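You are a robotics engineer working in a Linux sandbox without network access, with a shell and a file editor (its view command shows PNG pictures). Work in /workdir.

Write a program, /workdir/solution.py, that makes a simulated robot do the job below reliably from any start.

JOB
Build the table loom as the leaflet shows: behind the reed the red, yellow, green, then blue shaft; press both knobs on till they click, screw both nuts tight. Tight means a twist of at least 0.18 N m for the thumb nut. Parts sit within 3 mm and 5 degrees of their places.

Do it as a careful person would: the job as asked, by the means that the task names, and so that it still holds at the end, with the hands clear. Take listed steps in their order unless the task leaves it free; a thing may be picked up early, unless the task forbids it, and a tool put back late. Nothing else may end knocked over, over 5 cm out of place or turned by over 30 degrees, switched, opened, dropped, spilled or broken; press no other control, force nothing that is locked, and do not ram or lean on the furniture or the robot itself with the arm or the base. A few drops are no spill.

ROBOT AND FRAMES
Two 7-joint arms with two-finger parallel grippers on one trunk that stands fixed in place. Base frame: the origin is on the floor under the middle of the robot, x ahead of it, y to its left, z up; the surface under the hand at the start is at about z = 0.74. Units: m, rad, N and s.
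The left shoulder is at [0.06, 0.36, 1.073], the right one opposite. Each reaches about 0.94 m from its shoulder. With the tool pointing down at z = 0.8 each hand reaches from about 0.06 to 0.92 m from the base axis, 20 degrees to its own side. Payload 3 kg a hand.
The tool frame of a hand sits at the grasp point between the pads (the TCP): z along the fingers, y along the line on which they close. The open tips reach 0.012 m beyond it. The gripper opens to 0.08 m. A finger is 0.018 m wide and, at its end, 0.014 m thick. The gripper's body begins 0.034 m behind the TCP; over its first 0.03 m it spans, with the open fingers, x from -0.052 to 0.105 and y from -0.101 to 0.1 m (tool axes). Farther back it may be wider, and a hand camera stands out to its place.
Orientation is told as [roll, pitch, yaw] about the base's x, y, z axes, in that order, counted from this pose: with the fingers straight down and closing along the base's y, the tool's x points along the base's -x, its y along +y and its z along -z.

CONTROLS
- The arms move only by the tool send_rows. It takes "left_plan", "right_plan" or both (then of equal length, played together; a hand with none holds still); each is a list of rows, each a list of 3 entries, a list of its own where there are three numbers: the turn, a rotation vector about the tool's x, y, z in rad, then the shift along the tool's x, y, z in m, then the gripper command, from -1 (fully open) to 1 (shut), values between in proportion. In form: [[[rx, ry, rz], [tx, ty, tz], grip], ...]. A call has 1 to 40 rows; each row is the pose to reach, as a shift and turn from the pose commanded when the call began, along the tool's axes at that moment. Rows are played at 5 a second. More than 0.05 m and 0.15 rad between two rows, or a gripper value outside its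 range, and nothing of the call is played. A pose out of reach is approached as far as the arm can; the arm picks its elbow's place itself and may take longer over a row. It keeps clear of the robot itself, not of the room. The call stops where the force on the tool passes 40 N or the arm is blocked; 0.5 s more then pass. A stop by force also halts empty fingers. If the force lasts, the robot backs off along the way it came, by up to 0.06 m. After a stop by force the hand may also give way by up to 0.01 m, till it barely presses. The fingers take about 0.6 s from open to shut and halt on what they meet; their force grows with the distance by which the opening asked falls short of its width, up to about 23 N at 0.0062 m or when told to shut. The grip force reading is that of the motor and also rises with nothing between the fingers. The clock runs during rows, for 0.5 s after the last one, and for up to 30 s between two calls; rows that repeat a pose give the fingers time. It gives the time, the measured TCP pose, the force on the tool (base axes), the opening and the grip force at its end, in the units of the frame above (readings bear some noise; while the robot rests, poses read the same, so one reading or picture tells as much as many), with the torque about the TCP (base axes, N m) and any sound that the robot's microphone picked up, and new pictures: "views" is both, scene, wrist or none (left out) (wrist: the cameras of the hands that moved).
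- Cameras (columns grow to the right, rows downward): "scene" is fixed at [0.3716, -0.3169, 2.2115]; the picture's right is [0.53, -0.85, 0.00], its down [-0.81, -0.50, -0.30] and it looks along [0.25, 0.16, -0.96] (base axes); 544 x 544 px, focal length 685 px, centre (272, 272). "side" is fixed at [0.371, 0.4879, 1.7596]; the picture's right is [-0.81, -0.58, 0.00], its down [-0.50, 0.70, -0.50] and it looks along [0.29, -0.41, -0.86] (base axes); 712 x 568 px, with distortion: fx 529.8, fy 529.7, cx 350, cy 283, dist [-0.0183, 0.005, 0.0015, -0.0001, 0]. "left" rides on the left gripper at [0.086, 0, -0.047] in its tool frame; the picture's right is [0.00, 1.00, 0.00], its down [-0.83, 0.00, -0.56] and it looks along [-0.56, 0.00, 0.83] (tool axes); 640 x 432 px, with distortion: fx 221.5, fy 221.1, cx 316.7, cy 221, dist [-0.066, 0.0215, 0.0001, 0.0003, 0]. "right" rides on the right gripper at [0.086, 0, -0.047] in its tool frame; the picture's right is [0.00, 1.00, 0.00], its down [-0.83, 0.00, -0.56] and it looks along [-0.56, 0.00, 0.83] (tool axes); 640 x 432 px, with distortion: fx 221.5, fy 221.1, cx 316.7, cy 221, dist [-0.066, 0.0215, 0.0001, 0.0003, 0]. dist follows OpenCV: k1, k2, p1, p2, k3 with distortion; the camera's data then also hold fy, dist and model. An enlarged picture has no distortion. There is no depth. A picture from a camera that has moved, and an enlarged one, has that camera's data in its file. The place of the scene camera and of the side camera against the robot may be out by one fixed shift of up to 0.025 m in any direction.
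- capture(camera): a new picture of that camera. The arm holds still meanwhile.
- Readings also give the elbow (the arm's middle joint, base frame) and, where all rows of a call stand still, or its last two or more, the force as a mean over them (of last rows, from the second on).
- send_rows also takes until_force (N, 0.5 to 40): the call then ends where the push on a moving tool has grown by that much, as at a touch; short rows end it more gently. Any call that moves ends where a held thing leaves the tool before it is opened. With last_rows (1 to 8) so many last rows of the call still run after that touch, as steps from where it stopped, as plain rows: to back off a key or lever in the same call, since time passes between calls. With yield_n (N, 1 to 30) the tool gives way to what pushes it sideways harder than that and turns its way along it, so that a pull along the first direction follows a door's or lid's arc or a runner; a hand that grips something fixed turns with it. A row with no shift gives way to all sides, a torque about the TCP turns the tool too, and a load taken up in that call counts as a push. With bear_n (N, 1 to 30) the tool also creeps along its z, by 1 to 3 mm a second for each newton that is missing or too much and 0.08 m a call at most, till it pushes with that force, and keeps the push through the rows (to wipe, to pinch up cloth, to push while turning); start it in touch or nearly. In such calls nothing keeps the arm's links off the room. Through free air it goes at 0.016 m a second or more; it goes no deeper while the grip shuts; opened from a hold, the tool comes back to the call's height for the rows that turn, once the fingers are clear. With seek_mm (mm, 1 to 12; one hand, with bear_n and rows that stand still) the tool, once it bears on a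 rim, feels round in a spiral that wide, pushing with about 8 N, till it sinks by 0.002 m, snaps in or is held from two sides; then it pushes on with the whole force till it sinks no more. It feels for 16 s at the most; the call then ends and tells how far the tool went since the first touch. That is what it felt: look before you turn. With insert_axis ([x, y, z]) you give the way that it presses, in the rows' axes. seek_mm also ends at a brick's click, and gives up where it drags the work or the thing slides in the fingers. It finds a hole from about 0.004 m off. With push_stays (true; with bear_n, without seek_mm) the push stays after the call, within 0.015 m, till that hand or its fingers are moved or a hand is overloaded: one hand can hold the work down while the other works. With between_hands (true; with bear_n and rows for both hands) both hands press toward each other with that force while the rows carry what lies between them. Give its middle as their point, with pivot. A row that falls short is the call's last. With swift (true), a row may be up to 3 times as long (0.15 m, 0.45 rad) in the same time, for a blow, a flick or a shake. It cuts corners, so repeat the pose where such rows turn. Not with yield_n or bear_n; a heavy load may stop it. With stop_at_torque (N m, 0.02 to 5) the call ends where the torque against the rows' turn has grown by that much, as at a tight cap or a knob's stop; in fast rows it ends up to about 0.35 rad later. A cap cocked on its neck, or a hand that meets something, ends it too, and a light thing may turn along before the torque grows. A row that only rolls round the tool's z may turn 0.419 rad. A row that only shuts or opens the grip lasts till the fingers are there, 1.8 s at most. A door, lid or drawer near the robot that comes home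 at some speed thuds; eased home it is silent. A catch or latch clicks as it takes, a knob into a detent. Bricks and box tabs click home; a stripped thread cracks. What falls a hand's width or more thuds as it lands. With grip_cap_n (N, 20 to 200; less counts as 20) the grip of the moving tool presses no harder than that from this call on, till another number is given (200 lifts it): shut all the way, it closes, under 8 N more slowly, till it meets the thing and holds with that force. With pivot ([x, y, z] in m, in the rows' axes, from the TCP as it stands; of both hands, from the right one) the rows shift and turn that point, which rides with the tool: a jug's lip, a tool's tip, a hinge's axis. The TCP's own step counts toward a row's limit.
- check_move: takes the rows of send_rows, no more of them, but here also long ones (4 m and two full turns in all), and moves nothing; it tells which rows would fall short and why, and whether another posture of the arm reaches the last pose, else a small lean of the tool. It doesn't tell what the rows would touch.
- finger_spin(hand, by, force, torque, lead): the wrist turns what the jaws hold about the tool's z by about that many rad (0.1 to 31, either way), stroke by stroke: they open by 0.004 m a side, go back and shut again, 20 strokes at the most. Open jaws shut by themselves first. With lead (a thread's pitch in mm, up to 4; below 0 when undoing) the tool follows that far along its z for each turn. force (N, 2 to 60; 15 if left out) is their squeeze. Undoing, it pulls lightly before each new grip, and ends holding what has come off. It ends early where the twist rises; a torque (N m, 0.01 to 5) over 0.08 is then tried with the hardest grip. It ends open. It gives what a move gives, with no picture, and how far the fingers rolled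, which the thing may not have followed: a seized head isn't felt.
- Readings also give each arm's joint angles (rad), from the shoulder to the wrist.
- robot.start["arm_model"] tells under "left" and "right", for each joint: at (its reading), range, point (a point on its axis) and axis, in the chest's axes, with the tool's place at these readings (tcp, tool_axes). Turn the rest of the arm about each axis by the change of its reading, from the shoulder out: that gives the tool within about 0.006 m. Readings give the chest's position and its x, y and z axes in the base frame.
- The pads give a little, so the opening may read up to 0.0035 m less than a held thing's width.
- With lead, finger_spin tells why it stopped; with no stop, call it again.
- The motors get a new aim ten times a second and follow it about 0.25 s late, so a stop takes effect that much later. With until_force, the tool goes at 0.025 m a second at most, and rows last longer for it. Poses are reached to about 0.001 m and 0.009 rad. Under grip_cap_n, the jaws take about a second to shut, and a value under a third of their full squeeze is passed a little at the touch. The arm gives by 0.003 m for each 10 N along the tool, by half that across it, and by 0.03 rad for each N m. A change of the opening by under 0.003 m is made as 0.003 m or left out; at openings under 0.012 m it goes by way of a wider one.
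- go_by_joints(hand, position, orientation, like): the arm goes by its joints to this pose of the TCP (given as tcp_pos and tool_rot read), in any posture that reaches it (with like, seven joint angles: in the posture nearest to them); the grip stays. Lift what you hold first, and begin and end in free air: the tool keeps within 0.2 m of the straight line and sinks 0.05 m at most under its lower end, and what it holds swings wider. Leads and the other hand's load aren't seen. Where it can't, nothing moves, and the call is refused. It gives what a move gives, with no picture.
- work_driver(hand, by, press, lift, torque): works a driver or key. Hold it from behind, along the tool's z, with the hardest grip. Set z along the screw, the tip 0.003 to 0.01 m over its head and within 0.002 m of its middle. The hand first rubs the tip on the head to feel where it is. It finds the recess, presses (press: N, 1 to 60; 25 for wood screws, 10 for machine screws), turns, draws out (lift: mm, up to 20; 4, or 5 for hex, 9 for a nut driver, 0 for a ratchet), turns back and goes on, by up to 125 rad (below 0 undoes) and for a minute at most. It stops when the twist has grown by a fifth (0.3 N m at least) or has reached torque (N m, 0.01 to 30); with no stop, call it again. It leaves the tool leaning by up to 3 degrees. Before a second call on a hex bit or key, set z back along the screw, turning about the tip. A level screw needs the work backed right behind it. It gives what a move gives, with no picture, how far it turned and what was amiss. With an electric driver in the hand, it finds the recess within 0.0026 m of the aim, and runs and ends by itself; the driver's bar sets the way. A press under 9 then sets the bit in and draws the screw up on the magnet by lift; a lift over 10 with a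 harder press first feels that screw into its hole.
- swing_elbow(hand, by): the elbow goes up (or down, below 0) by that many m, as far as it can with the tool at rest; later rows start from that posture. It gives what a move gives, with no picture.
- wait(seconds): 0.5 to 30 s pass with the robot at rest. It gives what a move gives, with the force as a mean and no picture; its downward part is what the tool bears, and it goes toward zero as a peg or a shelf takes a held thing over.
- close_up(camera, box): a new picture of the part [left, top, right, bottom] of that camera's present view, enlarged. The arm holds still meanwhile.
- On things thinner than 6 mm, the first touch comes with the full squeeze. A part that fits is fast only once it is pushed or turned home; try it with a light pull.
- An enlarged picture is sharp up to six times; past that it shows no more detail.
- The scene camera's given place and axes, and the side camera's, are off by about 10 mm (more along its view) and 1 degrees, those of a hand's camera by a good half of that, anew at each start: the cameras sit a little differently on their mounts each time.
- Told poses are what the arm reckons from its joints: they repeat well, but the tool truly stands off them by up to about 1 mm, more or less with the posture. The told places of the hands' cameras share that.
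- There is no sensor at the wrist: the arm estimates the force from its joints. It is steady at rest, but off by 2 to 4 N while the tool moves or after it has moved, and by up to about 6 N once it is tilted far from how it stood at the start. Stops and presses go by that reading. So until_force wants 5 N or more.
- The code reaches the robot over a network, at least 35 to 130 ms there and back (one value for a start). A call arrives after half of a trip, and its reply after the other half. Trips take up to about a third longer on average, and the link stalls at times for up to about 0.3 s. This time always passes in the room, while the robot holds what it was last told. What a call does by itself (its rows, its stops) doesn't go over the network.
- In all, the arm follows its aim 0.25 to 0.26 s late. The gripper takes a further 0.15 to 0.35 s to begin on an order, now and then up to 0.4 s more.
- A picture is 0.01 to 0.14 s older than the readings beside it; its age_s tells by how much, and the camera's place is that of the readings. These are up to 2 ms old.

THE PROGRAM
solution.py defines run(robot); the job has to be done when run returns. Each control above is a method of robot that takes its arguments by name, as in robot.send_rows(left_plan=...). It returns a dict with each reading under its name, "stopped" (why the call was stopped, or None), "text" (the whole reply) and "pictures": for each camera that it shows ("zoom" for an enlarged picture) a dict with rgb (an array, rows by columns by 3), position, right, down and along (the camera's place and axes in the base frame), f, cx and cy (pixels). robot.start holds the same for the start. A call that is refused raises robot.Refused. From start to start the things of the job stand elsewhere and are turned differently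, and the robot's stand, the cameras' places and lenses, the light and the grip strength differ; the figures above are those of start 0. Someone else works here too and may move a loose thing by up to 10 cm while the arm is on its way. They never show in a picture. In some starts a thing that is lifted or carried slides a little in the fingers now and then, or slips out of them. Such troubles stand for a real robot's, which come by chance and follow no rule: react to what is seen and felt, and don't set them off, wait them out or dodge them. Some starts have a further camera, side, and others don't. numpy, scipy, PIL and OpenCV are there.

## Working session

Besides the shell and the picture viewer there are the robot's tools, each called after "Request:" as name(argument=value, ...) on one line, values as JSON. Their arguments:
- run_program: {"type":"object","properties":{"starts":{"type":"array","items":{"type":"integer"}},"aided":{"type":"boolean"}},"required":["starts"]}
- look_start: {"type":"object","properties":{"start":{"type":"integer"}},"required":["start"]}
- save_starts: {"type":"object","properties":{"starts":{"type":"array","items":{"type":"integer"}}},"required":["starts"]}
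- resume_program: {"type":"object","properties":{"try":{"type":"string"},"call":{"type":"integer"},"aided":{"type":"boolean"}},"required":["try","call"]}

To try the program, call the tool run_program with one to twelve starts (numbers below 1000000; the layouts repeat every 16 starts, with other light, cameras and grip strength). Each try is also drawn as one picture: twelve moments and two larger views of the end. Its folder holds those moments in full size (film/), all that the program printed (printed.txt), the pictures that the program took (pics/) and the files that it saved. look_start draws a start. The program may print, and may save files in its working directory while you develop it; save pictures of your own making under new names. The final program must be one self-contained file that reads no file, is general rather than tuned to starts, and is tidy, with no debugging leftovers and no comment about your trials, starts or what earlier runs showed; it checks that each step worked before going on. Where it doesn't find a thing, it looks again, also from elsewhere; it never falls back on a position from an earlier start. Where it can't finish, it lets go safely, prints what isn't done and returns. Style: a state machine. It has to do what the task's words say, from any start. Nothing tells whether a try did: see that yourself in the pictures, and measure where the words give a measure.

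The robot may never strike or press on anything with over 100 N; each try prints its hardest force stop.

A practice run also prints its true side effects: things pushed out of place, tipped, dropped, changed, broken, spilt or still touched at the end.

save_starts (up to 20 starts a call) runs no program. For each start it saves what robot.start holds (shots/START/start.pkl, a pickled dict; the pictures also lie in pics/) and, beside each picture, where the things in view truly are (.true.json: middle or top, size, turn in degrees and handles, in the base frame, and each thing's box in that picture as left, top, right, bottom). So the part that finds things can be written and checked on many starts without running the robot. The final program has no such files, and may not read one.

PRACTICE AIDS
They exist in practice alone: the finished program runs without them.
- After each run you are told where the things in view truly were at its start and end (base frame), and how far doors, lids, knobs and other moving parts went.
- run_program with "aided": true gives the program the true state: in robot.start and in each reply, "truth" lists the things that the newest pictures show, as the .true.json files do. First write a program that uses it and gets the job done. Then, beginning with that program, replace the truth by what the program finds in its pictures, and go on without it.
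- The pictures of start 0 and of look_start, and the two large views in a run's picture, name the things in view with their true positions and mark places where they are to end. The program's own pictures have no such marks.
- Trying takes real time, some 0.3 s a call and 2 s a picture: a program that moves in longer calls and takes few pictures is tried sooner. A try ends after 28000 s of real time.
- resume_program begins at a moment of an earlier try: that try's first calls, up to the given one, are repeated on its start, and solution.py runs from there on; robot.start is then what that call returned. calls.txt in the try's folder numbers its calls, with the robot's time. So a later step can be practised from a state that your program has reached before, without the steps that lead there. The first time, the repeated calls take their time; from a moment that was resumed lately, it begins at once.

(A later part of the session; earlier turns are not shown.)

```bash
cd /workdir && ls && wc -l src/*
```

```text
dev
log.txt
pics
runs
shots
solution.py
src
src_ctx6
start0
tmp
tools
   79 src/10_geom.py
  169 src/20_shape.py
   47 src/25_parts.py
  218 src/30_view.py
  239 src/35_find.py
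  202 src/40_arm.py
  144 src/50_bench.py
  319 src/60_plan.py
  238 src/70_hands.py
  427 src/90_machine.py
 2082 total
```

```bash
cd /workdir && cat src/10_geom* src/20_shape* src/25_parts*
```

```text
import copy
import itertools

import cv2
import numpy as np
from scipy.spatial.transform import Rotation

MM = 0.001
DEG = np.pi / 180
UP = np.array([0.0, 0.0, 1.0])
HANDS = ("left", "right")


# ---------------------------------------------------------------- rigid motions

def shift(x=0.0, y=0.0, z=0.0):
    pose = np.eye(4)
    pose[:3, 3] = x, y, z
    return pose


def turn(x=0.0, y=0.0, z=0.0):
    pose = np.eye(4)
    pose[:3, :3] = cv2.Rodrigues(np.array([x, y, z], float))[0]
    return pose


def twist(six):
    """The pose that shifts by the first three numbers and turns by the last three."""
    pose = turn(*six[3:])
    pose[:3, 3] = six[:3]
    return pose


def untwist(pose):
    return np.r_[pose[:3, 3], Rotation.from_matrix(pose[:3, :3]).as_rotvec()]


def inverse(pose):
    return np.linalg.inv(pose)


def apply(pose, points):
    return points @ pose[:3, :3].T + pose[:3, 3]


def upright(x, y, z, yaw):
    return shift(x, y, z) @ turn(z=yaw)


def yaw_of(pose):
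    return np.arctan2(pose[1, 0], pose[0, 0])


def wrap(angle, period=2 * np.pi):
    return (angle + period / 2) % period - period / 2


def unit(vectors):
    return vectors / (np.linalg.norm(vectors, axis=-1, keepdims=True) + 1e-12)


def apart(a, b):
    """Distance and angle between two poses."""
    six = untwist(inverse(a) @ b)
    return np.linalg.norm(six[:3]), np.linalg.norm(six[3:])


def around(point, half):
    """The corners of a cube about a point."""
    return np.array(list(itertools.product((-half, half), repeat=3))) + point


def blend(a, b, share):
    pose = a @ turn(*untwist(inverse(a) @ b)[3:] * share)
    pose[:3, 3] = a[:3, 3] + (b[:3, 3] - a[:3, 3]) * share
    return pose


# ---------------------------------------------------------------- solids

def block(x, y, z):
    """A box from three spans in mm; a single number is a width about zero."""
    spans = [(-s / 2, s / 2) if np.isscalar(s) else sorted(s) for s in (x, y, z)]
    return np.array(spans, float).T * MM


def rod(axis, span, diameter, at=(0, 0, 0)):
    """A cylinder along a local axis, in mm."""
    return axis, np.array(sorted(span)) * MM, diameter / 2 * MM, np.array(at, float) * MM


def along_edge(a, b):
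    length = np.linalg.norm(b - a) / MM
    count = max(3, int(3.2 * np.sqrt(length)))
    inset = min(0.25, 1.0 / length)
    share = np.linspace(inset, 1 - inset, count)[:, None]
    return a + share * (b - a), np.tile(unit(b - a), (count, 1))


def round_rim(axis, level, radius, at):
    angle = np.linspace(0, 2 * np.pi, int(12 * np.sqrt(radius / MM)), endpoint=False)[:, None]
    u, v, w = np.roll(np.eye(3), -axis - 1, axis=0)
    out = np.cos(angle) * u + np.sin(angle) * v
    return at + level * w + radius * out, np.cross(w, out)


class Shape:
    """Blocks less cuts, plus rods. Holes and printed patches add only edges; a plain solid shows only its contour."""

    def __init__(self, blocks=(), cuts=(), rods=(), holes=(), patches=(), plain=False):
        self.rods, self.plain = list(rods), plain
        edges = []
        self.boxes = np.zeros((0, 2, 3))
        if len(blocks):
            self._carve(blocks, cuts, edges)
        for axis, span, radius, at in list(rods) + list(holes):
            edges += [round_rim(axis, level, radius, at) for level in span]
        for low, high in patches:
            corners = [np.where(pick, high, low) for pick in ((0, 0, 0), (1, 0, 0), (1, 1, 0), (0, 1, 0))]
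            edges += [along_edge(corners[k - 1], corners[k]) for k in range(4)]
        self.points = np.vstack([e[0] for e in edges])
        self.tangents = np.vstack([e[1] for e in edges])
        filled = list(self.boxes)
        for axis, span, radius, at in self.rods:
            filled.append(np.array([at - radius, at + radius]))
            filled[-1][:, axis] = span
        self.filled = np.array(filled)
        self.bounds = np.array([self.filled[:, 0].min(0), self.filled[:, 1].max(0)])
        self.corners = np.array(list(itertools.product(*self.bounds.T)))

    def _carve(self, blocks, cuts, edges):
        ticks = [np.unique(np.round([b[:, k] for b in list(blocks) + list(cuts)], 7)) for k in range(3)]
        middles = np.stack(np.meshgrid(*[(t[1:] + t[:-1]) / 2 for t in ticks], indexing="ij"), -1)

        def inside(boxes):
            found = np.zeros(middles.shape[:3], bool)
            for low, high in boxes:
                found |= np.all((middles > low) & (middles < high), -1)
            return found

        solid = inside(blocks) & ~inside(cuts)
        padded = np.pad(solid, 1).astype(int)
        for axis in range(3):
            order = np.roll([0, 1, 2], -axis)
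            cells = padded.transpose(order)
            crease = (cells[:, 1:, 1:] + cells[:, :-1, 1:] + cells[:, 1:, :-1] + cells[:, :-1, :-1]) % 2
            for j, k in np.argwhere(crease.any(0)):
                for run in np.flatnonzero(np.diff(crease[:, j, k])).reshape(-1, 2):
                    ends = np.zeros((2, 3))
                    ends[:, order] = [[ticks[order[0]][i], ticks[order[1]][j], ticks[order[2]][k]] for i in run]
                    edges.append(along_edge(*ends))
        boxes, rest = [], solid.copy()
        while rest.any():
            low = np.argwhere(rest)[0]
            high = low + 1
            for axis in range(3):
                while high[axis] < solid.shape[axis]:
                    wider = high + np.eye(3, dtype=int)[axis]
                    if not solid[tuple(map(slice, low, wider))].all():
                        break
                    high = wider
            rest[tuple(map(slice, low, high))] = False
            boxes.append([[ticks[k][end[k]] for k in range(3)] for end in (low, high)])
        self.boxes = np.array(boxes)

    def outline(self, eye):
        """Points and tangents of all edges, with the flanks of the rods as seen from eye."""
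        points, tangents = [self.points], [self.tangents]
        for axis, span, radius, at in self.rods:
            w = np.eye(3)[axis]
            to_eye = (eye - at) * (1 - w)
            near = min(radius / (np.linalg.norm(to_eye) + 1e-9), 1.0)
            for side in (-1, 1):
                out = near * unit(to_eye) + side * np.sqrt(1 - near ** 2) * np.cross(w, unit(to_eye))
                flank = along_edge(*(at + radius * out + level * w for level in span))
                points.append(flank[0])
                tangents.append(flank[1])
        points, tangents = np.vstack(points), np.vstack(tangents)
        if self.plain:
            aside = 0.0004 * unit(np.cross(tangents, points - eye))
            inner = np.all([self.hides(eye, 3 * (points + side * aside) - 2 * eye) for side in (-1, 1)], 0)
            return points[~inner], tangents[~inner]
        return points, tangents

    def hides(self, eye, points, swell=-0.00015):
        """Which points lie behind or in this solid, seen from eye; all in its own frame."""
        ray = points - eye
        ray = np.where(np.abs(ray) < 1e-9, 1e-9, ray)
        low = (self.boxes[:, None, 0] - swell - eye) / ray
        high = (self.boxes[:, None, 1] + swell - eye) / ray
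        enter, leave = np.minimum(low, high).max(-1), np.maximum(low, high).min(-1)
        hidden = ((enter < leave) & (enter < 1) & (leave > 0)).any(0)
        for axis, span, radius, at in self.rods:
            across = 1 - np.eye(3)[axis]
            a, b = (ray ** 2) @ across, ray @ ((eye - at) * across)
            square = b ** 2 - a * ((eye - at) ** 2 @ across - (radius + swell) ** 2)
            root = np.sqrt(np.maximum(square, 0))
            ends = (span[:, None] + [[-swell], [swell]] - eye[axis]) / ray[:, axis]
            enter = np.maximum((-b - root) / a, ends.min(0))
            leave = np.minimum((-b + root) / a, ends.max(0))
            hidden |= (square > 0) & (enter < leave) & (enter < 1) & (leave > 0)
        return hidden


class Group:
    """Several shapes, each at a place in a common frame, that are fitted to a picture as one."""

    def __init__(self, members):
        self.members = members
        self.corners = np.vstack([apply(place, shape.corners) for shape, place in members])

    def outline(self, eye):
        edges = [(place, *shape.outline(apply(inverse(place), eye))) for shape, place in self.members]
        return (np.vstack([apply(place, points) for place, points, _ in edges]),
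                np.vstack([tangents @ place[:3, :3].T for place, _, tangents in edges]))

    def hides(self, eye, points):
        backs = [(shape, inverse(place)) for shape, place in self.members]
        return np.any([shape.hides(apply(back, eye), apply(back, points)) for shape, back in backs], 0)


class Room:
    """The boxes of a number of placed solids, for asking how near something comes to them."""

    def __init__(self, solids):
        self.middles = np.vstack([apply(pose, shape.filled.mean(1)) for shape, pose in solids])
        self.axes = np.vstack([np.tile(pose[:3, :3].T, (len(shape.filled), 1, 1)) for shape, pose in solids])
        self.halves = np.vstack([(shape.filled[:, 1] - shape.filled[:, 0]) / 2 for shape, _ in solids])

    def gap(self, boxes, pose, most=0.04):
        """The least distance of boxes at pose from the solids, as far as a parting plane shows it."""
        middles, halves, own = apply(pose, boxes.mean(1)), (boxes[:, 1] - boxes[:, 0]) / 2, pose[:3, :3].T
        between = self.middles[:, None] - middles
        rough = np.abs(between @ own.T) - halves - np.einsum("mj,mjk->mk", self.halves, np.abs(self.axes @ own.T))[:, None]
        solid, box = np.nonzero(rough.max(2) < most)
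        if not len(solid):
            return most
        axes = self.axes[solid]
        crossed = unit(np.cross(axes[:, :, None], own).reshape(-1, 9, 3))
        normals = np.concatenate([axes, crossed], 1)
        gaps = (np.abs(np.einsum("nad,nd->na", normals, between[solid, box]))
                - np.einsum("naj,nj->na", np.abs(normals @ axes.transpose(0, 2, 1)), self.halves[solid])
                - np.einsum("naj,nj->na", np.abs(normals @ own.T), halves[box]))
        gaps[np.abs(normals).sum(2) < 0.5] = -1
        return min(most, np.maximum(gaps.max(1), rough[solid, box].max(1)).min())


# ---------------------------------------------------------------- the parts of the loom
# Each part has its origin under its middle, its length along x and its thickness along y.
# The base has x to the weaver's right and y to the back.

def pair(make):
    return [make(-1), make(1)]


def about(middle, width):
    return middle - width / 2, middle + width / 2


SHAPES = {
    "base": Shape(
        [block(270, 324, (0, 26))],
        pair(lambda s: block(about(113 * s, 16.8), 300.8, (10, 26)))
        + pair(lambda s: block(about(87 * s, 22.8), about(14, 106.8), (10, 26)))
        + [block(170.8, about(-58, 8.8), (10, 26))],
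        patches=[block(90.4, about(-143, 26.4), (26, 26))]),
    "side": Shape(
        [block(300, 16, (0, 100))],
        pair(lambda s: block(about(92 * s, 11.2), 16, (64, 100)))
        + pair(lambda s: block(about(132 * s, 17), 16, (90, 100)))),
    "beam": Shape([block(268, 16, (0, 26))], pair(lambda s: block(about(113 * s, 17), 16, (0, 6)))),
    "post": Shape(
        [block(106, 22, (0, 166))],
        [block(about(x, 7), (3.5, 11), (52, 166)) for x in (-36, -12, 12, 36)],
        [rod(2, (166, 194), 6, (0, -4, 0))]),
    "top": Shape([block(212, 44, (0, 16))], holes=pair(lambda s: rod(2, (0, 16), 7, (91 * s, 0, 0)))),
    "cap": Shape([block(190, 22, (0, 24))], [block(170.8, 8.8, (0, 10))]),
    "shaft": Shape([block(166, 6, (0, 105))], [block(141, 6, (11, 90))]),
    "reed": Shape([block(170, 8, (0, 135))], [block(146, 8, (62, 121))]),
    "roller": Shape(rods=[rod(0, (-123, 141.5), 10), rod(0, (-103, 103), 26), rod(0, (-70, 70), 31)]),
    "knob": Shape(rods=[rod(2, (0, 8), 21.5), rod(2, (8.3, 20), 33), rod(2, (20, 22.2), 28)], plain=True),
    "nut": Shape(rods=[rod(2, (0, 6.6), 13.6), rod(2, (6.6, 14.5), 24.5), rod(2, (14.5, 16), 23.3)],
                 holes=[rod(2, (0, 16), 6.45)]),
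}
# The fixed stand under a part as it is delivered, and the coloured piece of a part.
RACK = Shape([block(186, 50, (-5, 15))], [block(171, 9, (0, 15))])
CRADLE = Shape(pair(lambda s: block(about(112.5 * s, 12), 74, (-21, 7)))
               + pair(lambda s: block(213, about(37 * s, 16), (-21, -13))))
STANDS = {"shaft": RACK, "reed": RACK, "roller": CRADLE}
STUB = Shape(rods=[rod(2, (-2, 18.5), 10)])
MARKS = {"shaft": Shape([block(166, 6, (90, 105))], plain=True),
         "roller": Shape(rods=[rod(0, (-70, 70), 31)], plain=True)}
```

```bash
cd /workdir && cat src/30_view* src/35_find*
```

```text
# ---------------------------------------------------------------- fitting solids to pictures

NARROWING = (0.0015, 0.0008, 0.0004, 0.0003)


class View:
    """An enlarged, undistorted picture with the pose of its camera."""

    def __init__(self, picture, mount=None):
        self.rgb = np.asarray(picture["rgb"], np.float32)
        self.tone = cv2.GaussianBlur(np.sqrt(self.rgb + 8), (0, 0), 0.7)
        self.focal = float(picture["f"])
        self.centre = np.array([picture["cx"], picture["cy"]], float) - 0.5
        self.size = np.array(self.rgb.shape[1::-1])
        axes = np.array([picture["right"], picture["down"], picture["along"]], float).T
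        self.told = shift(*picture["position"])
        self.told[:3, :3] = Rotation.from_matrix(axes).as_matrix()
        self.pose = self.told if mount is None else self.told @ mount
        self.own, self.load = [], []
        self.white = np.zeros(3)

    def pixel(self, seen):
        """Where points, given in the camera's frame, fall in the picture."""
        return seen[..., :2] / np.maximum(seen[..., 2:], 1e-3) * self.focal + self.centre

    def project(self, points):
        return self.pixel(apply(inverse(self.pose), points))

    def shows(self, pixels, margin=2):
        return np.all((pixels > margin) & (pixels < self.size - 1 - margin), -1)

    def sample(self, image, pixels):
        return cv2.remap(image, pixels.astype(np.float32), None, cv2.INTER_LINEAR, borderMode=cv2.BORDER_REPLICATE)

    def hidden(self, points, others):
        """Which points are covered by the camera's own fingers, by what they hold or by other solids."""
        covered = np.zeros(len(points), bool)
        for shape, pose in list(others) + self.own + self.load:
            back = inverse(pose)
            covered |= shape.hides(apply(back, self.pose[:3, 3]), apply(back, points), 0.0007)
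        return covered


class Sight:
    """The visible edges of one solid in one view, and the contrast across each of them."""

    def __init__(self, view, shape, pose, reach, others=()):
        self.view = view
        local = inverse(view.pose) @ pose
        eye = inverse(local)[:3, 3]
        points, tangents = shape.outline(eye)
        seen = apply(local, points)
        pixels = view.pixel(seen)
        run = view.pixel(apply(local, points + 0.001 * tangents)) - pixels
        scale = view.focal / np.maximum(seen[:, 2], 1e-3)
        good = (seen[:, 2] > 0.02) & view.shows(pixels, 4) & (np.linalg.norm(run, axis=1) > 0.00004 * scale)
        good[good] = ~shape.hides(eye, points[good])
        good[good] = ~view.hidden(apply(pose, points[good]), others)
        self.points, self.tangents, self.scale = points[good], tangents[good], scale[good]
        run = unit(run[good])
        self.normals = run[:, ::-1] * [1, -1]
        self.start = np.sum(pixels[good] * self.normals, 1)
        self.count = int(good.sum())
        self.target, self.weight = self.start.copy(), np.zeros(self.count)
        if self.count:
            self.half = int(np.clip(reach * np.percentile(self.scale, 90), 3, 90)) + 2
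            steps = np.arange(-self.half - 1, self.half + 2)
            line = pixels[good][:, None] + steps[:, None] * self.normals[:, None]
            tone = sum(view.sample(view.tone, line + k * run[:, None]) for k in (-1.5, 0, 1.5)) / 3
            self.slope = np.linalg.norm(tone[:, 2:] - tone[:, :-2], axis=2) * view.shows(line[:, 1:-1])
            rim = np.pad(self.slope, ((0, 0), (1, 1)), constant_values=np.inf)
            self.peaks = (self.slope >= rim[:, 2:]) & (self.slope > rim[:, :-2])
            self.strength = np.clip((self.slope - 0.15) / (self.slope + 0.5), 0, 1)

    def across(self, local):
        return np.sum(self.view.pixel(apply(local, self.points)) * self.normals, 1)

    def choose(self, local, width):
        """Takes for each edge point the clearest step in tone within about width of where it is expected."""
        if not self.count:
            return
        expected = self.across(local) - self.start + self.half
        spread = np.maximum(width * self.scale, 1.0)[:, None]
        near = np.exp(-0.5 * ((np.arange(2 * self.half + 1) - expected[:, None]) / spread) ** 2)
        merit = self.strength * self.peaks * near
        rows, best = np.arange(self.count), np.clip(merit.argmax(1), 1, 2 * self.half - 1)
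        before, top, after = (self.slope[rows, best + k] for k in (-1, 0, 1))
        fine = np.clip(0.5 * (before - after) / np.minimum(before - 2 * top + after, -1e-6), -0.5, 0.5)
        self.target = self.start + best + fine - self.half
        self.weight = self.strength[rows, best] * (merit[rows, best] > 0.02)

    def misses(self, local):
        """How far each edge point lies from its step, in units of the expected scatter."""
        return (self.across(local) - self.target) / np.hypot(0.4, 0.00015 * self.scale)

    def agreement(self, local):
        return (self.weight > 0.1) & (np.abs(self.misses(local)) < 2.5)


def agreed_share(sights, place, numbers):
    """The share of edge points that lie on a step in tone; the edges of each direction and end count alike."""
    agreed, counts = np.zeros((2, 6))
    for k, sight in enumerate(sights):
        if sight.count:
            axis = np.abs(sight.tangents).argmax(1)
            group = 2 * axis + (axis > 0) * (sight.points[:, 0] > 0)
            agreed += np.bincount(group, sight.agreement(place(numbers, k)), 6)
            counts += np.bincount(group, minlength=6)
    return float(np.sum(agreed / (counts + 4)) / max(np.sum(counts / (counts + 4)), 1.5))


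def solve(sights, place, spread, start=None, widths=NARROWING):
    """Robust least squares. place(numbers, k) is the solid's pose in the camera of sight k.

    spread tells how far each number is expected from zero. A width of None keeps the chosen steps.
    Returns the numbers and their standard errors.
    """
    spread = np.asarray(spread, float)
    free = np.flatnonzero(spread)
    numbers = np.zeros(len(spread)) if start is None else np.array(start, float)
    errors = spread.copy()
    used = [k for k, sight in enumerate(sights) if sight.count]
    if not used:
        return numbers, errors

    def misses(trial):
        return np.concatenate([sights[k].misses(place(trial, k)) for k in used])

    for width in widths:
        if width:
            for k in used:
                sights[k].choose(place(numbers, k), width)
        weight = np.concatenate([sights[k].weight for k in used])
        limit = max(1.5, (width or 0.003) / 0.0004)
        now = misses(numbers)
        slopes = np.stack([(misses(numbers + 1e-6 * np.eye(len(spread))[j]) - now) / 1e-6 for j in free], 1)
        step = np.zeros(len(free))
        for _ in range(5):
            trust = 0.1 * weight / (1 + ((now + slopes @ step) / limit) ** 2) ** 2
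            normal = (slopes.T * trust) @ slopes + np.diag(spread[free] ** -2.0)
            step = -np.linalg.solve(normal, (slopes.T * trust) @ now + numbers[free] / spread[free] ** 2)
        numbers[free] += step
        errors[free] = np.sqrt(np.diag(np.linalg.inv(normal)))
    return numbers, errors


def scan(sights, place, ranges):
    """Tries a grid of numbers (ranges: the values of each) and returns those under which the edges fit best."""
    grid = np.array(list(itertools.product(*ranges)), float)
    score = np.zeros(len(grid))
    for k, sight in enumerate(sights):
        if not sight.count:
            continue
        some = slice(None, None, 1 + sight.count // 350)
        zero = sight.across(place(np.zeros(len(ranges)), k))
        slopes = np.stack([(sight.across(place(1e-5 * e, k)) - zero) / 1e-5 for e in np.eye(len(ranges))])
        blur = max(0.8, 0.0005 * np.median(sight.scale))
        merit = (sight.strength * sight.peaks)[some].astype(np.float32)
        merit = np.minimum(cv2.GaussianBlur(merit, (0, 1), blur) * blur * 2.5, 0.8)
        merit[:, [0, -1]] = 0
        index = (grid @ slopes[:, some] + (zero - sight.start)[some] + sight.half + 0.5).astype(np.int32)
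        score += merit[np.arange(len(merit)), np.clip(index, 0, 2 * sight.half)].sum(1) * some.step
    return grid[score.argmax()]


def settle(views, shape, pose, spread, others=(), pivot=(0, 0, 0)):
    """Fits a solid that may have shifted and turned about pivot by as much as spread tells, axis by axis.

    Returns its pose and how well its edges agree.
    """
    there, back = pose @ shift(*pivot), inverse(shift(*pivot))
    seen_from = [inverse(view.pose) @ there for view in views]

    def place(numbers, k):
        return seen_from[k] @ twist(numbers) @ back

    extent = np.abs(shape.corners - pivot).max(0)
    spans = spread * np.r_[1, 1, 1, np.maximum(np.roll(extent, 1), np.roll(extent, 2))]
    steps = np.where((spans >= np.sort(spans)[-3]) & (spans > 0.0012), np.minimum(np.ceil(spans / 0.0007), 8), 0)
    ranges = [np.arange(-count, count + 1) * most / max(count, 1) for count, most in zip(steps, spread)]
    numbers = scan([Sight(view, shape, pose, 1.8 * spans.max(), others) for view in views], place, ranges)
    sights = [Sight(view, shape, there @ twist(numbers) @ back, 0.004, others) for view in views]
    numbers, _ = solve(sights, place, spread, numbers, np.minimum(NARROWING, max(spread[:3])))
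    return there @ twist(numbers) @ back, agreed_share(sights, place, numbers)


def standing(shape, play):
    """The spread of a solid that stands on the table within play of where it is expected."""
    lever = np.abs(shape.bounds[:, :2]).max()
    return np.array([play, play, 0.001, 0.002, 0.002, min(0.05, 0.7 * play / lever) * (lever > 0.02)])


def calibrate(views, shape, mount, pose):
    """Refines how a hand's camera sits on its mount, from several views of one solid. Returns mount, pose, merit."""
    sights = []
    for view in views:
        view.pose = view.told @ mount
        local = inverse(view.pose) @ pose

        def alone(numbers, _):
            return local @ twist(numbers)

        across, rise, yaws = np.arange(-18, 18.1, 1.2) * MM, np.arange(-12, 13, 3) * MM, np.arange(-3, 4) * 0.5 * DEG
        numbers = scan([Sight(view, shape, pose, 0.03)], alone, [across, across, rise, [0], [0], yaws])
        for _ in range(2):
            sight = Sight(view, shape, pose @ twist(numbers), 0.005)
            numbers, _ = solve([sight], alone, [0.01] * 3 + [0.02] * 3, numbers, (0.003, 0.002, 0.001, 0.0005))
        sights.append(sight)

    def place(numbers, k):
        return inverse(views[k].pose @ twist(numbers[:6])) @ pose @ twist(numbers[6:])

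    spread = [0.006] * 3 + [0.01] * 3 + [0.01, 0.01, 0.0005, 0.0005, 0.0005, 0.02]
    numbers, _ = solve(sights, place, spread, widths=(None, None, None, 0.001, 0.0005, 0.0003))
    worst = min(sight.agreement(place(numbers, k)).mean() if sight.count else 0 for k, sight in enumerate(sights))
    return mount @ twist(numbers[:6]), pose @ twist(numbers[6:]), worst


# ---------------------------------------------------------------- finding the parts

TABLE_Z = 0.74
FARTHEST = 1.0
GRAIN = 0.002
# Colours as warmth, greenness and lightness against the table top, with their scatter.
PAINTS = {
    "table": ((0.0, 0.0, -0.05), (0.10, 0.05, 0.30)),
    "pine": ((0.68, 0.07, 0.43), (0.30, 0.10, 0.27)),
    "cherry": ((1.08, -0.01, 0.10), (0.25, 0.10, 0.27)),
    "walnut": ((0.88, -0.03, -0.16), (0.25, 0.10, 0.27)),
    "cream": ((0.37, 0.02, 0.60), (0.15, 0.08, 0.22)),
    "black": ((0.26, -0.02, -0.30), (0.07, 0.05, 0.40)),
    "brass": ((1.05, 0.20, 0.15), (0.40, 0.11, 0.50)),
    "red": ((1.20, -0.40, -0.15), (0.35, 0.15, 0.35)),
    "yellow": ((1.25, 0.36, 0.30), (0.35, 0.12, 0.35)),
    "green": ((0.30, 0.40, -0.13), (0.25, 0.15, 0.35)),
    "blue": ((-0.55, -0.16, -0.10), (0.20, 0.10, 0.35)),
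}


class Kind:
    """A sort of part: its solid, its colour, and the face (in mm) that it shows from above."""

    def __init__(self, shape, paint, face, rest=0, count=1, flips=False):
        self.shape, self.paint, self.count, self.flips = SHAPES[shape], paint, count, flips
        self.form = shape
        self.rest = TABLE_Z + rest * MM
        length, width, self.height = np.array(face) * MM
        self.round = length == width
        if self.round:
            angle = np.linspace(0, 2 * np.pi, 20, endpoint=False)
            self.normals = np.c_[np.cos(angle), np.sin(angle)]
            self.rim, self.weights = self.normals * length / 2, np.full(20, 1.5 / 20)
            self.inside, self.beyond = self.rim * 0.68, self.rim + self.normals * 0.009
        else:
            sides = [(x * length, s * width / 2) for s in (-1, 1) for x in np.linspace(-0.47, 0.47, 14)]
            ends = [(s * length / 2, y * width) for s in (-1, 1) for y in (-0.25, 0, 0.25)]
            self.rim, self.normals = np.array(sides + ends), np.array([(0, 1)] * 28 + [(1, 0)] * 6)
            self.weights = np.array([1 / 28] * 28 + [0.5 / 6] * 6)
            aside = max(0.2 * width, width / 2 - 0.045)
            self.inside = np.array([(x * length, s * aside) for x in np.linspace(-0.46, 0.46, 12) for s in (-1, 1)])
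            self.beyond = np.array([(s * (length / 2 + 0.008), 0) for s in (-1, 1)])
        self.margin = np.abs(self.rim).max() * 1.5 + 0.012


SHAFT_ORDER = ("red", "yellow", "green", "blue")
KINDS = {
    "base": Kind("base", "walnut", (270, 324, 26), flips=True),
    "side": Kind("side", "pine", (300, 16, 100), count=2),
    "post": Kind("post", "pine", (106, 22, 166), count=2, flips=True),
    "reed": Kind("reed", "pine", (170, 8, 135), rest=5),
    **{paint + " shaft": Kind("shaft", paint, (166, 6, 105), rest=5) for paint in SHAFT_ORDER},
    "cloth roller": Kind("roller", "blue", (140, 31, 0), rest=21, flips=True),
    "warp roller": Kind("roller", "cream", (140, 31, 0), rest=21, flips=True),
    "beam": Kind("beam", "cherry", (268, 16, 26), count=2),
    "castle top": Kind("top", "cherry", (212, 44, 16)),
    "reed cap": Kind("cap", "cherry", (190, 22, 24)),
    "knob": Kind("knob", "black", (33, 33, 23), count=2),
    "nut": Kind("nut", "brass", (25.4, 25.4, 16), count=2),
}


def colours(rgb):
    log = np.log(rgb + 6)
    return np.stack([log[..., 0] - log[..., 2], log[..., 1] - (log[..., 0] + log[..., 2]) / 2, log.mean(-1)], -1)


def likeness(view, paint, rgb):
    middle, scatter = np.array(PAINTS[paint])
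    return np.exp(-0.5 * np.sum(((colours(rgb) - view.white - middle) / scatter) ** 2, -1))


def plan_view(view, image, bounds, z, grain=GRAIN):
    """The picture laid on a level plane; rows run along x and columns along y. Also tells what is covered."""
    xs, ys = (np.arange(low, high, grain) for low, high in np.transpose(bounds))
    pixels = view.project(np.stack(np.meshgrid(xs, ys, [z], indexing="ij"), -1)[:, :, 0])
    return view.sample(image, np.clip(pixels, -9, 9999)), view.shows(pixels)


def bare(views, bounds, z, grain=GRAIN):
    """Where some picture looks through the level z onto the bare table."""
    maps = []
    for view in views:
        table = cv2.erode((likeness(view, "table", view.tone ** 2 - 8) > 0.3).astype(np.uint8), np.ones((5, 5)))
        table, covered = plan_view(view, table, bounds, z, grain)
        maps.append((table > 0) & covered)
    return np.any(maps, 0)


def propose(view, kind, wide, room, most=4):
    """Upright poses at which the picture shows something like the kind's top face, within the room of a map."""
    tone, covered = plan_view(view, view.tone, wide, kind.rest + kind.height)
    paint = np.minimum(1.6 * likeness(view, kind.paint, tone ** 2 - 8), 1) * covered * room - 0.5 * ~room
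    tone = cv2.GaussianBlur(tone, (0, 0), 0.6)
    slopes = np.stack(np.gradient(tone, axis=(0, 1)), -1) * covered[..., None, None]
    seeds = cv2.dilate((paint > 0.3).astype(np.uint8), np.ones((7, 7) if kind.round else (1, 1)))
    rim = int(kind.margin / GRAIN)
    seeds = np.argwhere(seeds[rim:-rim, rim:-rim]) + rim
    if not len(seeds):
        return []
    yaws = np.zeros(1) if kind.round else np.arange(0, np.pi, min(0.06, 0.003 / np.abs(kind.rim).max()))
    turns = np.array([[np.cos(yaws), np.sin(yaws)], [-np.sin(yaws), np.cos(yaws)]]).transpose(2, 0, 1)
    columns = paint.shape[1]

    def offsets(points):
        return np.rint(points @ turns / GRAIN).astype(int) @ [columns, 1]

    spots, paint = seeds @ [columns, 1], paint.ravel().astype(np.float32)
    rough = sum(paint[spots[:, None] + column] for column in offsets(kind.inside[::3]).T).ravel()
    keep = np.argpartition(-rough, min(len(rough) - 1, 30000))[:30000]
    spot, yaw = spots[keep // len(yaws), None], keep % len(yaws)
    step = slopes.reshape(-1, 3, 2)[spot + offsets(kind.rim)[yaw]]
    step = np.linalg.norm(np.einsum("npcd,npd->npc", step, (kind.normals @ turns)[yaw]), axis=2)
    score = paint[spot + offsets(kind.inside)[yaw]].mean(1) - 0.5 * paint[spot + offsets(kind.beyond)[yaw]].clip(0).mean(1)
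    score = score + step / (step + 0.5) @ kind.weights
    places = wide[0] + seeds[keep // len(yaws)] * GRAIN
    found = []
    while len(found) < most and score.max() > 0.6:
        best = score.argmax()
        found.append((score[best], upright(*places[best], kind.rest, yaws[yaw[best]])))
        score[np.linalg.norm(places - places[best], axis=1) < 0.012] = 0
    return found


def tinted(view, paint):
    """The view with no other steps in tone than those at the border of a paint."""
    mask = copy.copy(view)
    mask.tone = np.dstack([2 * np.minimum(5 * likeness(view, paint, view.tone ** 2 - 8), 1)] * 3).astype(np.float32)
    return mask


def spots(view, kind, pose, flat, others):
    """The colours that a view shows at points on the level of a part's top face; covered ones are left out."""
    points = apply(pose, np.c_[flat, np.full(len(flat), kind.height)])
    pixels = view.project(points)
    seen = view.shows(pixels) & ~view.hidden(points, others)
    return view.sample(view.rgb, pixels[None])[0, seen]


def painted(view, kind, pose, others=()):
    """How much of a part's top face is in view at pose, and how well that has its colour and ends where it should."""
    inside = spots(view, kind, pose, kind.inside, others)
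    if not len(inside):
        return 0.0, 0.0
    match = np.minimum(5 * likeness(view, kind.paint, inside), 1).mean()
    if kind.round:
        beyond = spots(view, kind, pose, kind.beyond, list(others) + [(kind.shape, pose)])
        contrast = np.linalg.norm(colours(beyond) - np.median(colours(inside), 0), axis=1)
        match *= (np.minimum(contrast / 0.25, 1) ** 2).mean() if len(beyond) else 0.5
    if kind.form == "roller":
        long_end = spots(view, kind, pose, [(0.132, y) for y in np.linspace(-0.008, 0.008, 17)], others)
        match *= np.clip(np.ptp(colours(long_end)[:, 2]) / 0.5, 0.6, 1) if len(long_end) else 0.8
    return len(inside) / len(kind.inside), match


def locate(views, kind, pose, others=(), play=0.005):
    """Fits a part, by its coloured piece first if it has one. Returns its pose and a merit from 0 to 1."""
    shares = []
    if kind.form in MARKS:
        mark = MARKS[kind.form]
        pose, agreed = settle([tinted(view, kind.paint) for view in views], mark, pose, standing(mark, play), others)
        play, shares = min(play, 0.002), [agreed]
    pose, agreed = settle(views, kind.shape, pose, standing(kind.shape, play), others)
    return pose, np.mean(shares + [agreed]) * max(painted(view, kind, pose, others) for view in views)[1]


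def weigh(views, kind, pose, others):
    """Fits a proposal in the two views that show it best. Returns its merit, from 0 to 1, and its pose."""
    def worth(view):
        sight_line = pose[:3, 3] - view.pose[:3, 3]
        return painted(view, kind, pose, others)[0] ** 2 * view.focal * -sight_line[2] / (sight_line @ sight_line)

    worths = np.array([worth(view) for view in views])
    chosen = [views[k] for k in np.argsort(-worths)[:2] if worths[k] > 0.4 * worths.max()]
    best = 0.0, pose
    for flip in (0, np.pi)[:1 + kind.flips]:
        fits = [locate([view], kind, pose @ turn(z=flip), others, 0.008) for view in chosen]
        merits = [merit * min(1, 0.4 + painted(view, kind, at, others)[0]) for view, (at, merit) in zip(chosen, fits)]
        if merits and np.mean(merits) > best[0]:
            best = np.mean(merits), fits[int(np.argmax(merits))][0]
    return best


def footprint(shape, pose, origin, grain=GRAIN):
    """The outline of a solid from above, in the cells of a plan view."""
    return cv2.convexHull(np.rint((apply(pose, shape.corners)[:, 1::-1] - origin[::-1]) / grain).astype(np.int32))


def candidates(views, kind, bounds, others=()):
    """All likely poses of a kind with their merits, best first."""
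    wide = np.array(bounds) + [[-kind.margin], [kind.margin]]
    levels = {"post": (0.05, 0.5, 0.95), "side": (0.1, 0.6)}.get(kind.form, (0.95,))
    room = np.ones(plan_view(views[0], views[0].tone, wide, 0)[1].shape, np.uint8)
    for level in levels:
        room[bare(views, wide, kind.rest + level * kind.height)] = 0
    for shape, pose in others:
        if shape is not STANDS.get(kind.form):
            cv2.fillConvexPoly(room, footprint(shape, pose, wide[0]), 0)
    proposals = sorted((p for view in views for p in propose(view, kind, wide, room > 0)), key=lambda p: -p[0])
    tried = []
    for _, pose in proposals:
        if len(tried) < 3 + 2 * kind.count and all(apart(pose, known)[0] > 0.008 for known in tried):
            tried.append(pose)
    return sorted((weigh(views, kind, pose, others) for pose in tried), key=lambda c: -c[0])


def rough_place(views, kind, bounds):
    """Where the views on the whole put a large part, however their cameras sit; None if they show none."""
    wide = np.array(bounds) + [[-kind.margin], [kind.margin]]
    room = np.ones(plan_view(views[0], views[0].tone, wide, 0)[1].shape, bool)
    found = sorted((p for view in views for p in propose(view, kind, wide, room, 1)), key=lambda p: -p[0])
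    if not found:
        return None
    best = found[0][1]
    alike = np.array([(*pose[:2, 3], wrap(yaw_of(pose) - yaw_of(best), np.pi)) for _, pose in found])
    x, y, yaw = alike[np.all(np.abs(alike - alike[0]) < (0.03, 0.03, 0.06), 1)].mean(0)
    return upright(x, y, kind.rest, yaw_of(best) + yaw)


def table_white(view):
    """The colour of the table top, which is the bluest large thing under the camera."""
    below = view.pose[:2, 3]
    rgb, covered = plan_view(view, view.rgb, [below + (0.03, -0.45), below + (0.45, 0.45)], TABLE_Z, 0.01)
    found = colours(rgb[covered])
    return np.median(found[found[:, 0] < np.percentile(found[:, 0], 40)], 0)


def table_bounds(views):
    """The near and far corner of the table top, as far as the hands can work on it."""
    area, grain = np.array([(0.2, -1.3), (FARTHEST, 1.3)]), 0.004
    top = cv2.morphologyEx(bare(views, area, TABLE_Z, grain).astype(np.uint8), cv2.MORPH_OPEN, np.ones((3, 3)))
    _, labels, sizes, _ = cv2.connectedComponentsWithStats(cv2.dilate(top, np.ones((9, 9))))
    top = (top > 0) & (labels == 1 + sizes[1:, cv2.CC_STAT_AREA].argmax())
    front = int(np.median(top.argmax(0)[top.any(0)]))
    strip = np.flatnonzero(top[front:front + 25].mean(0) > 0.4)
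    return area[0] + grain * np.array([(front, strip[0]), (np.flatnonzero(top.any(1))[-1], strip[-1])])
```

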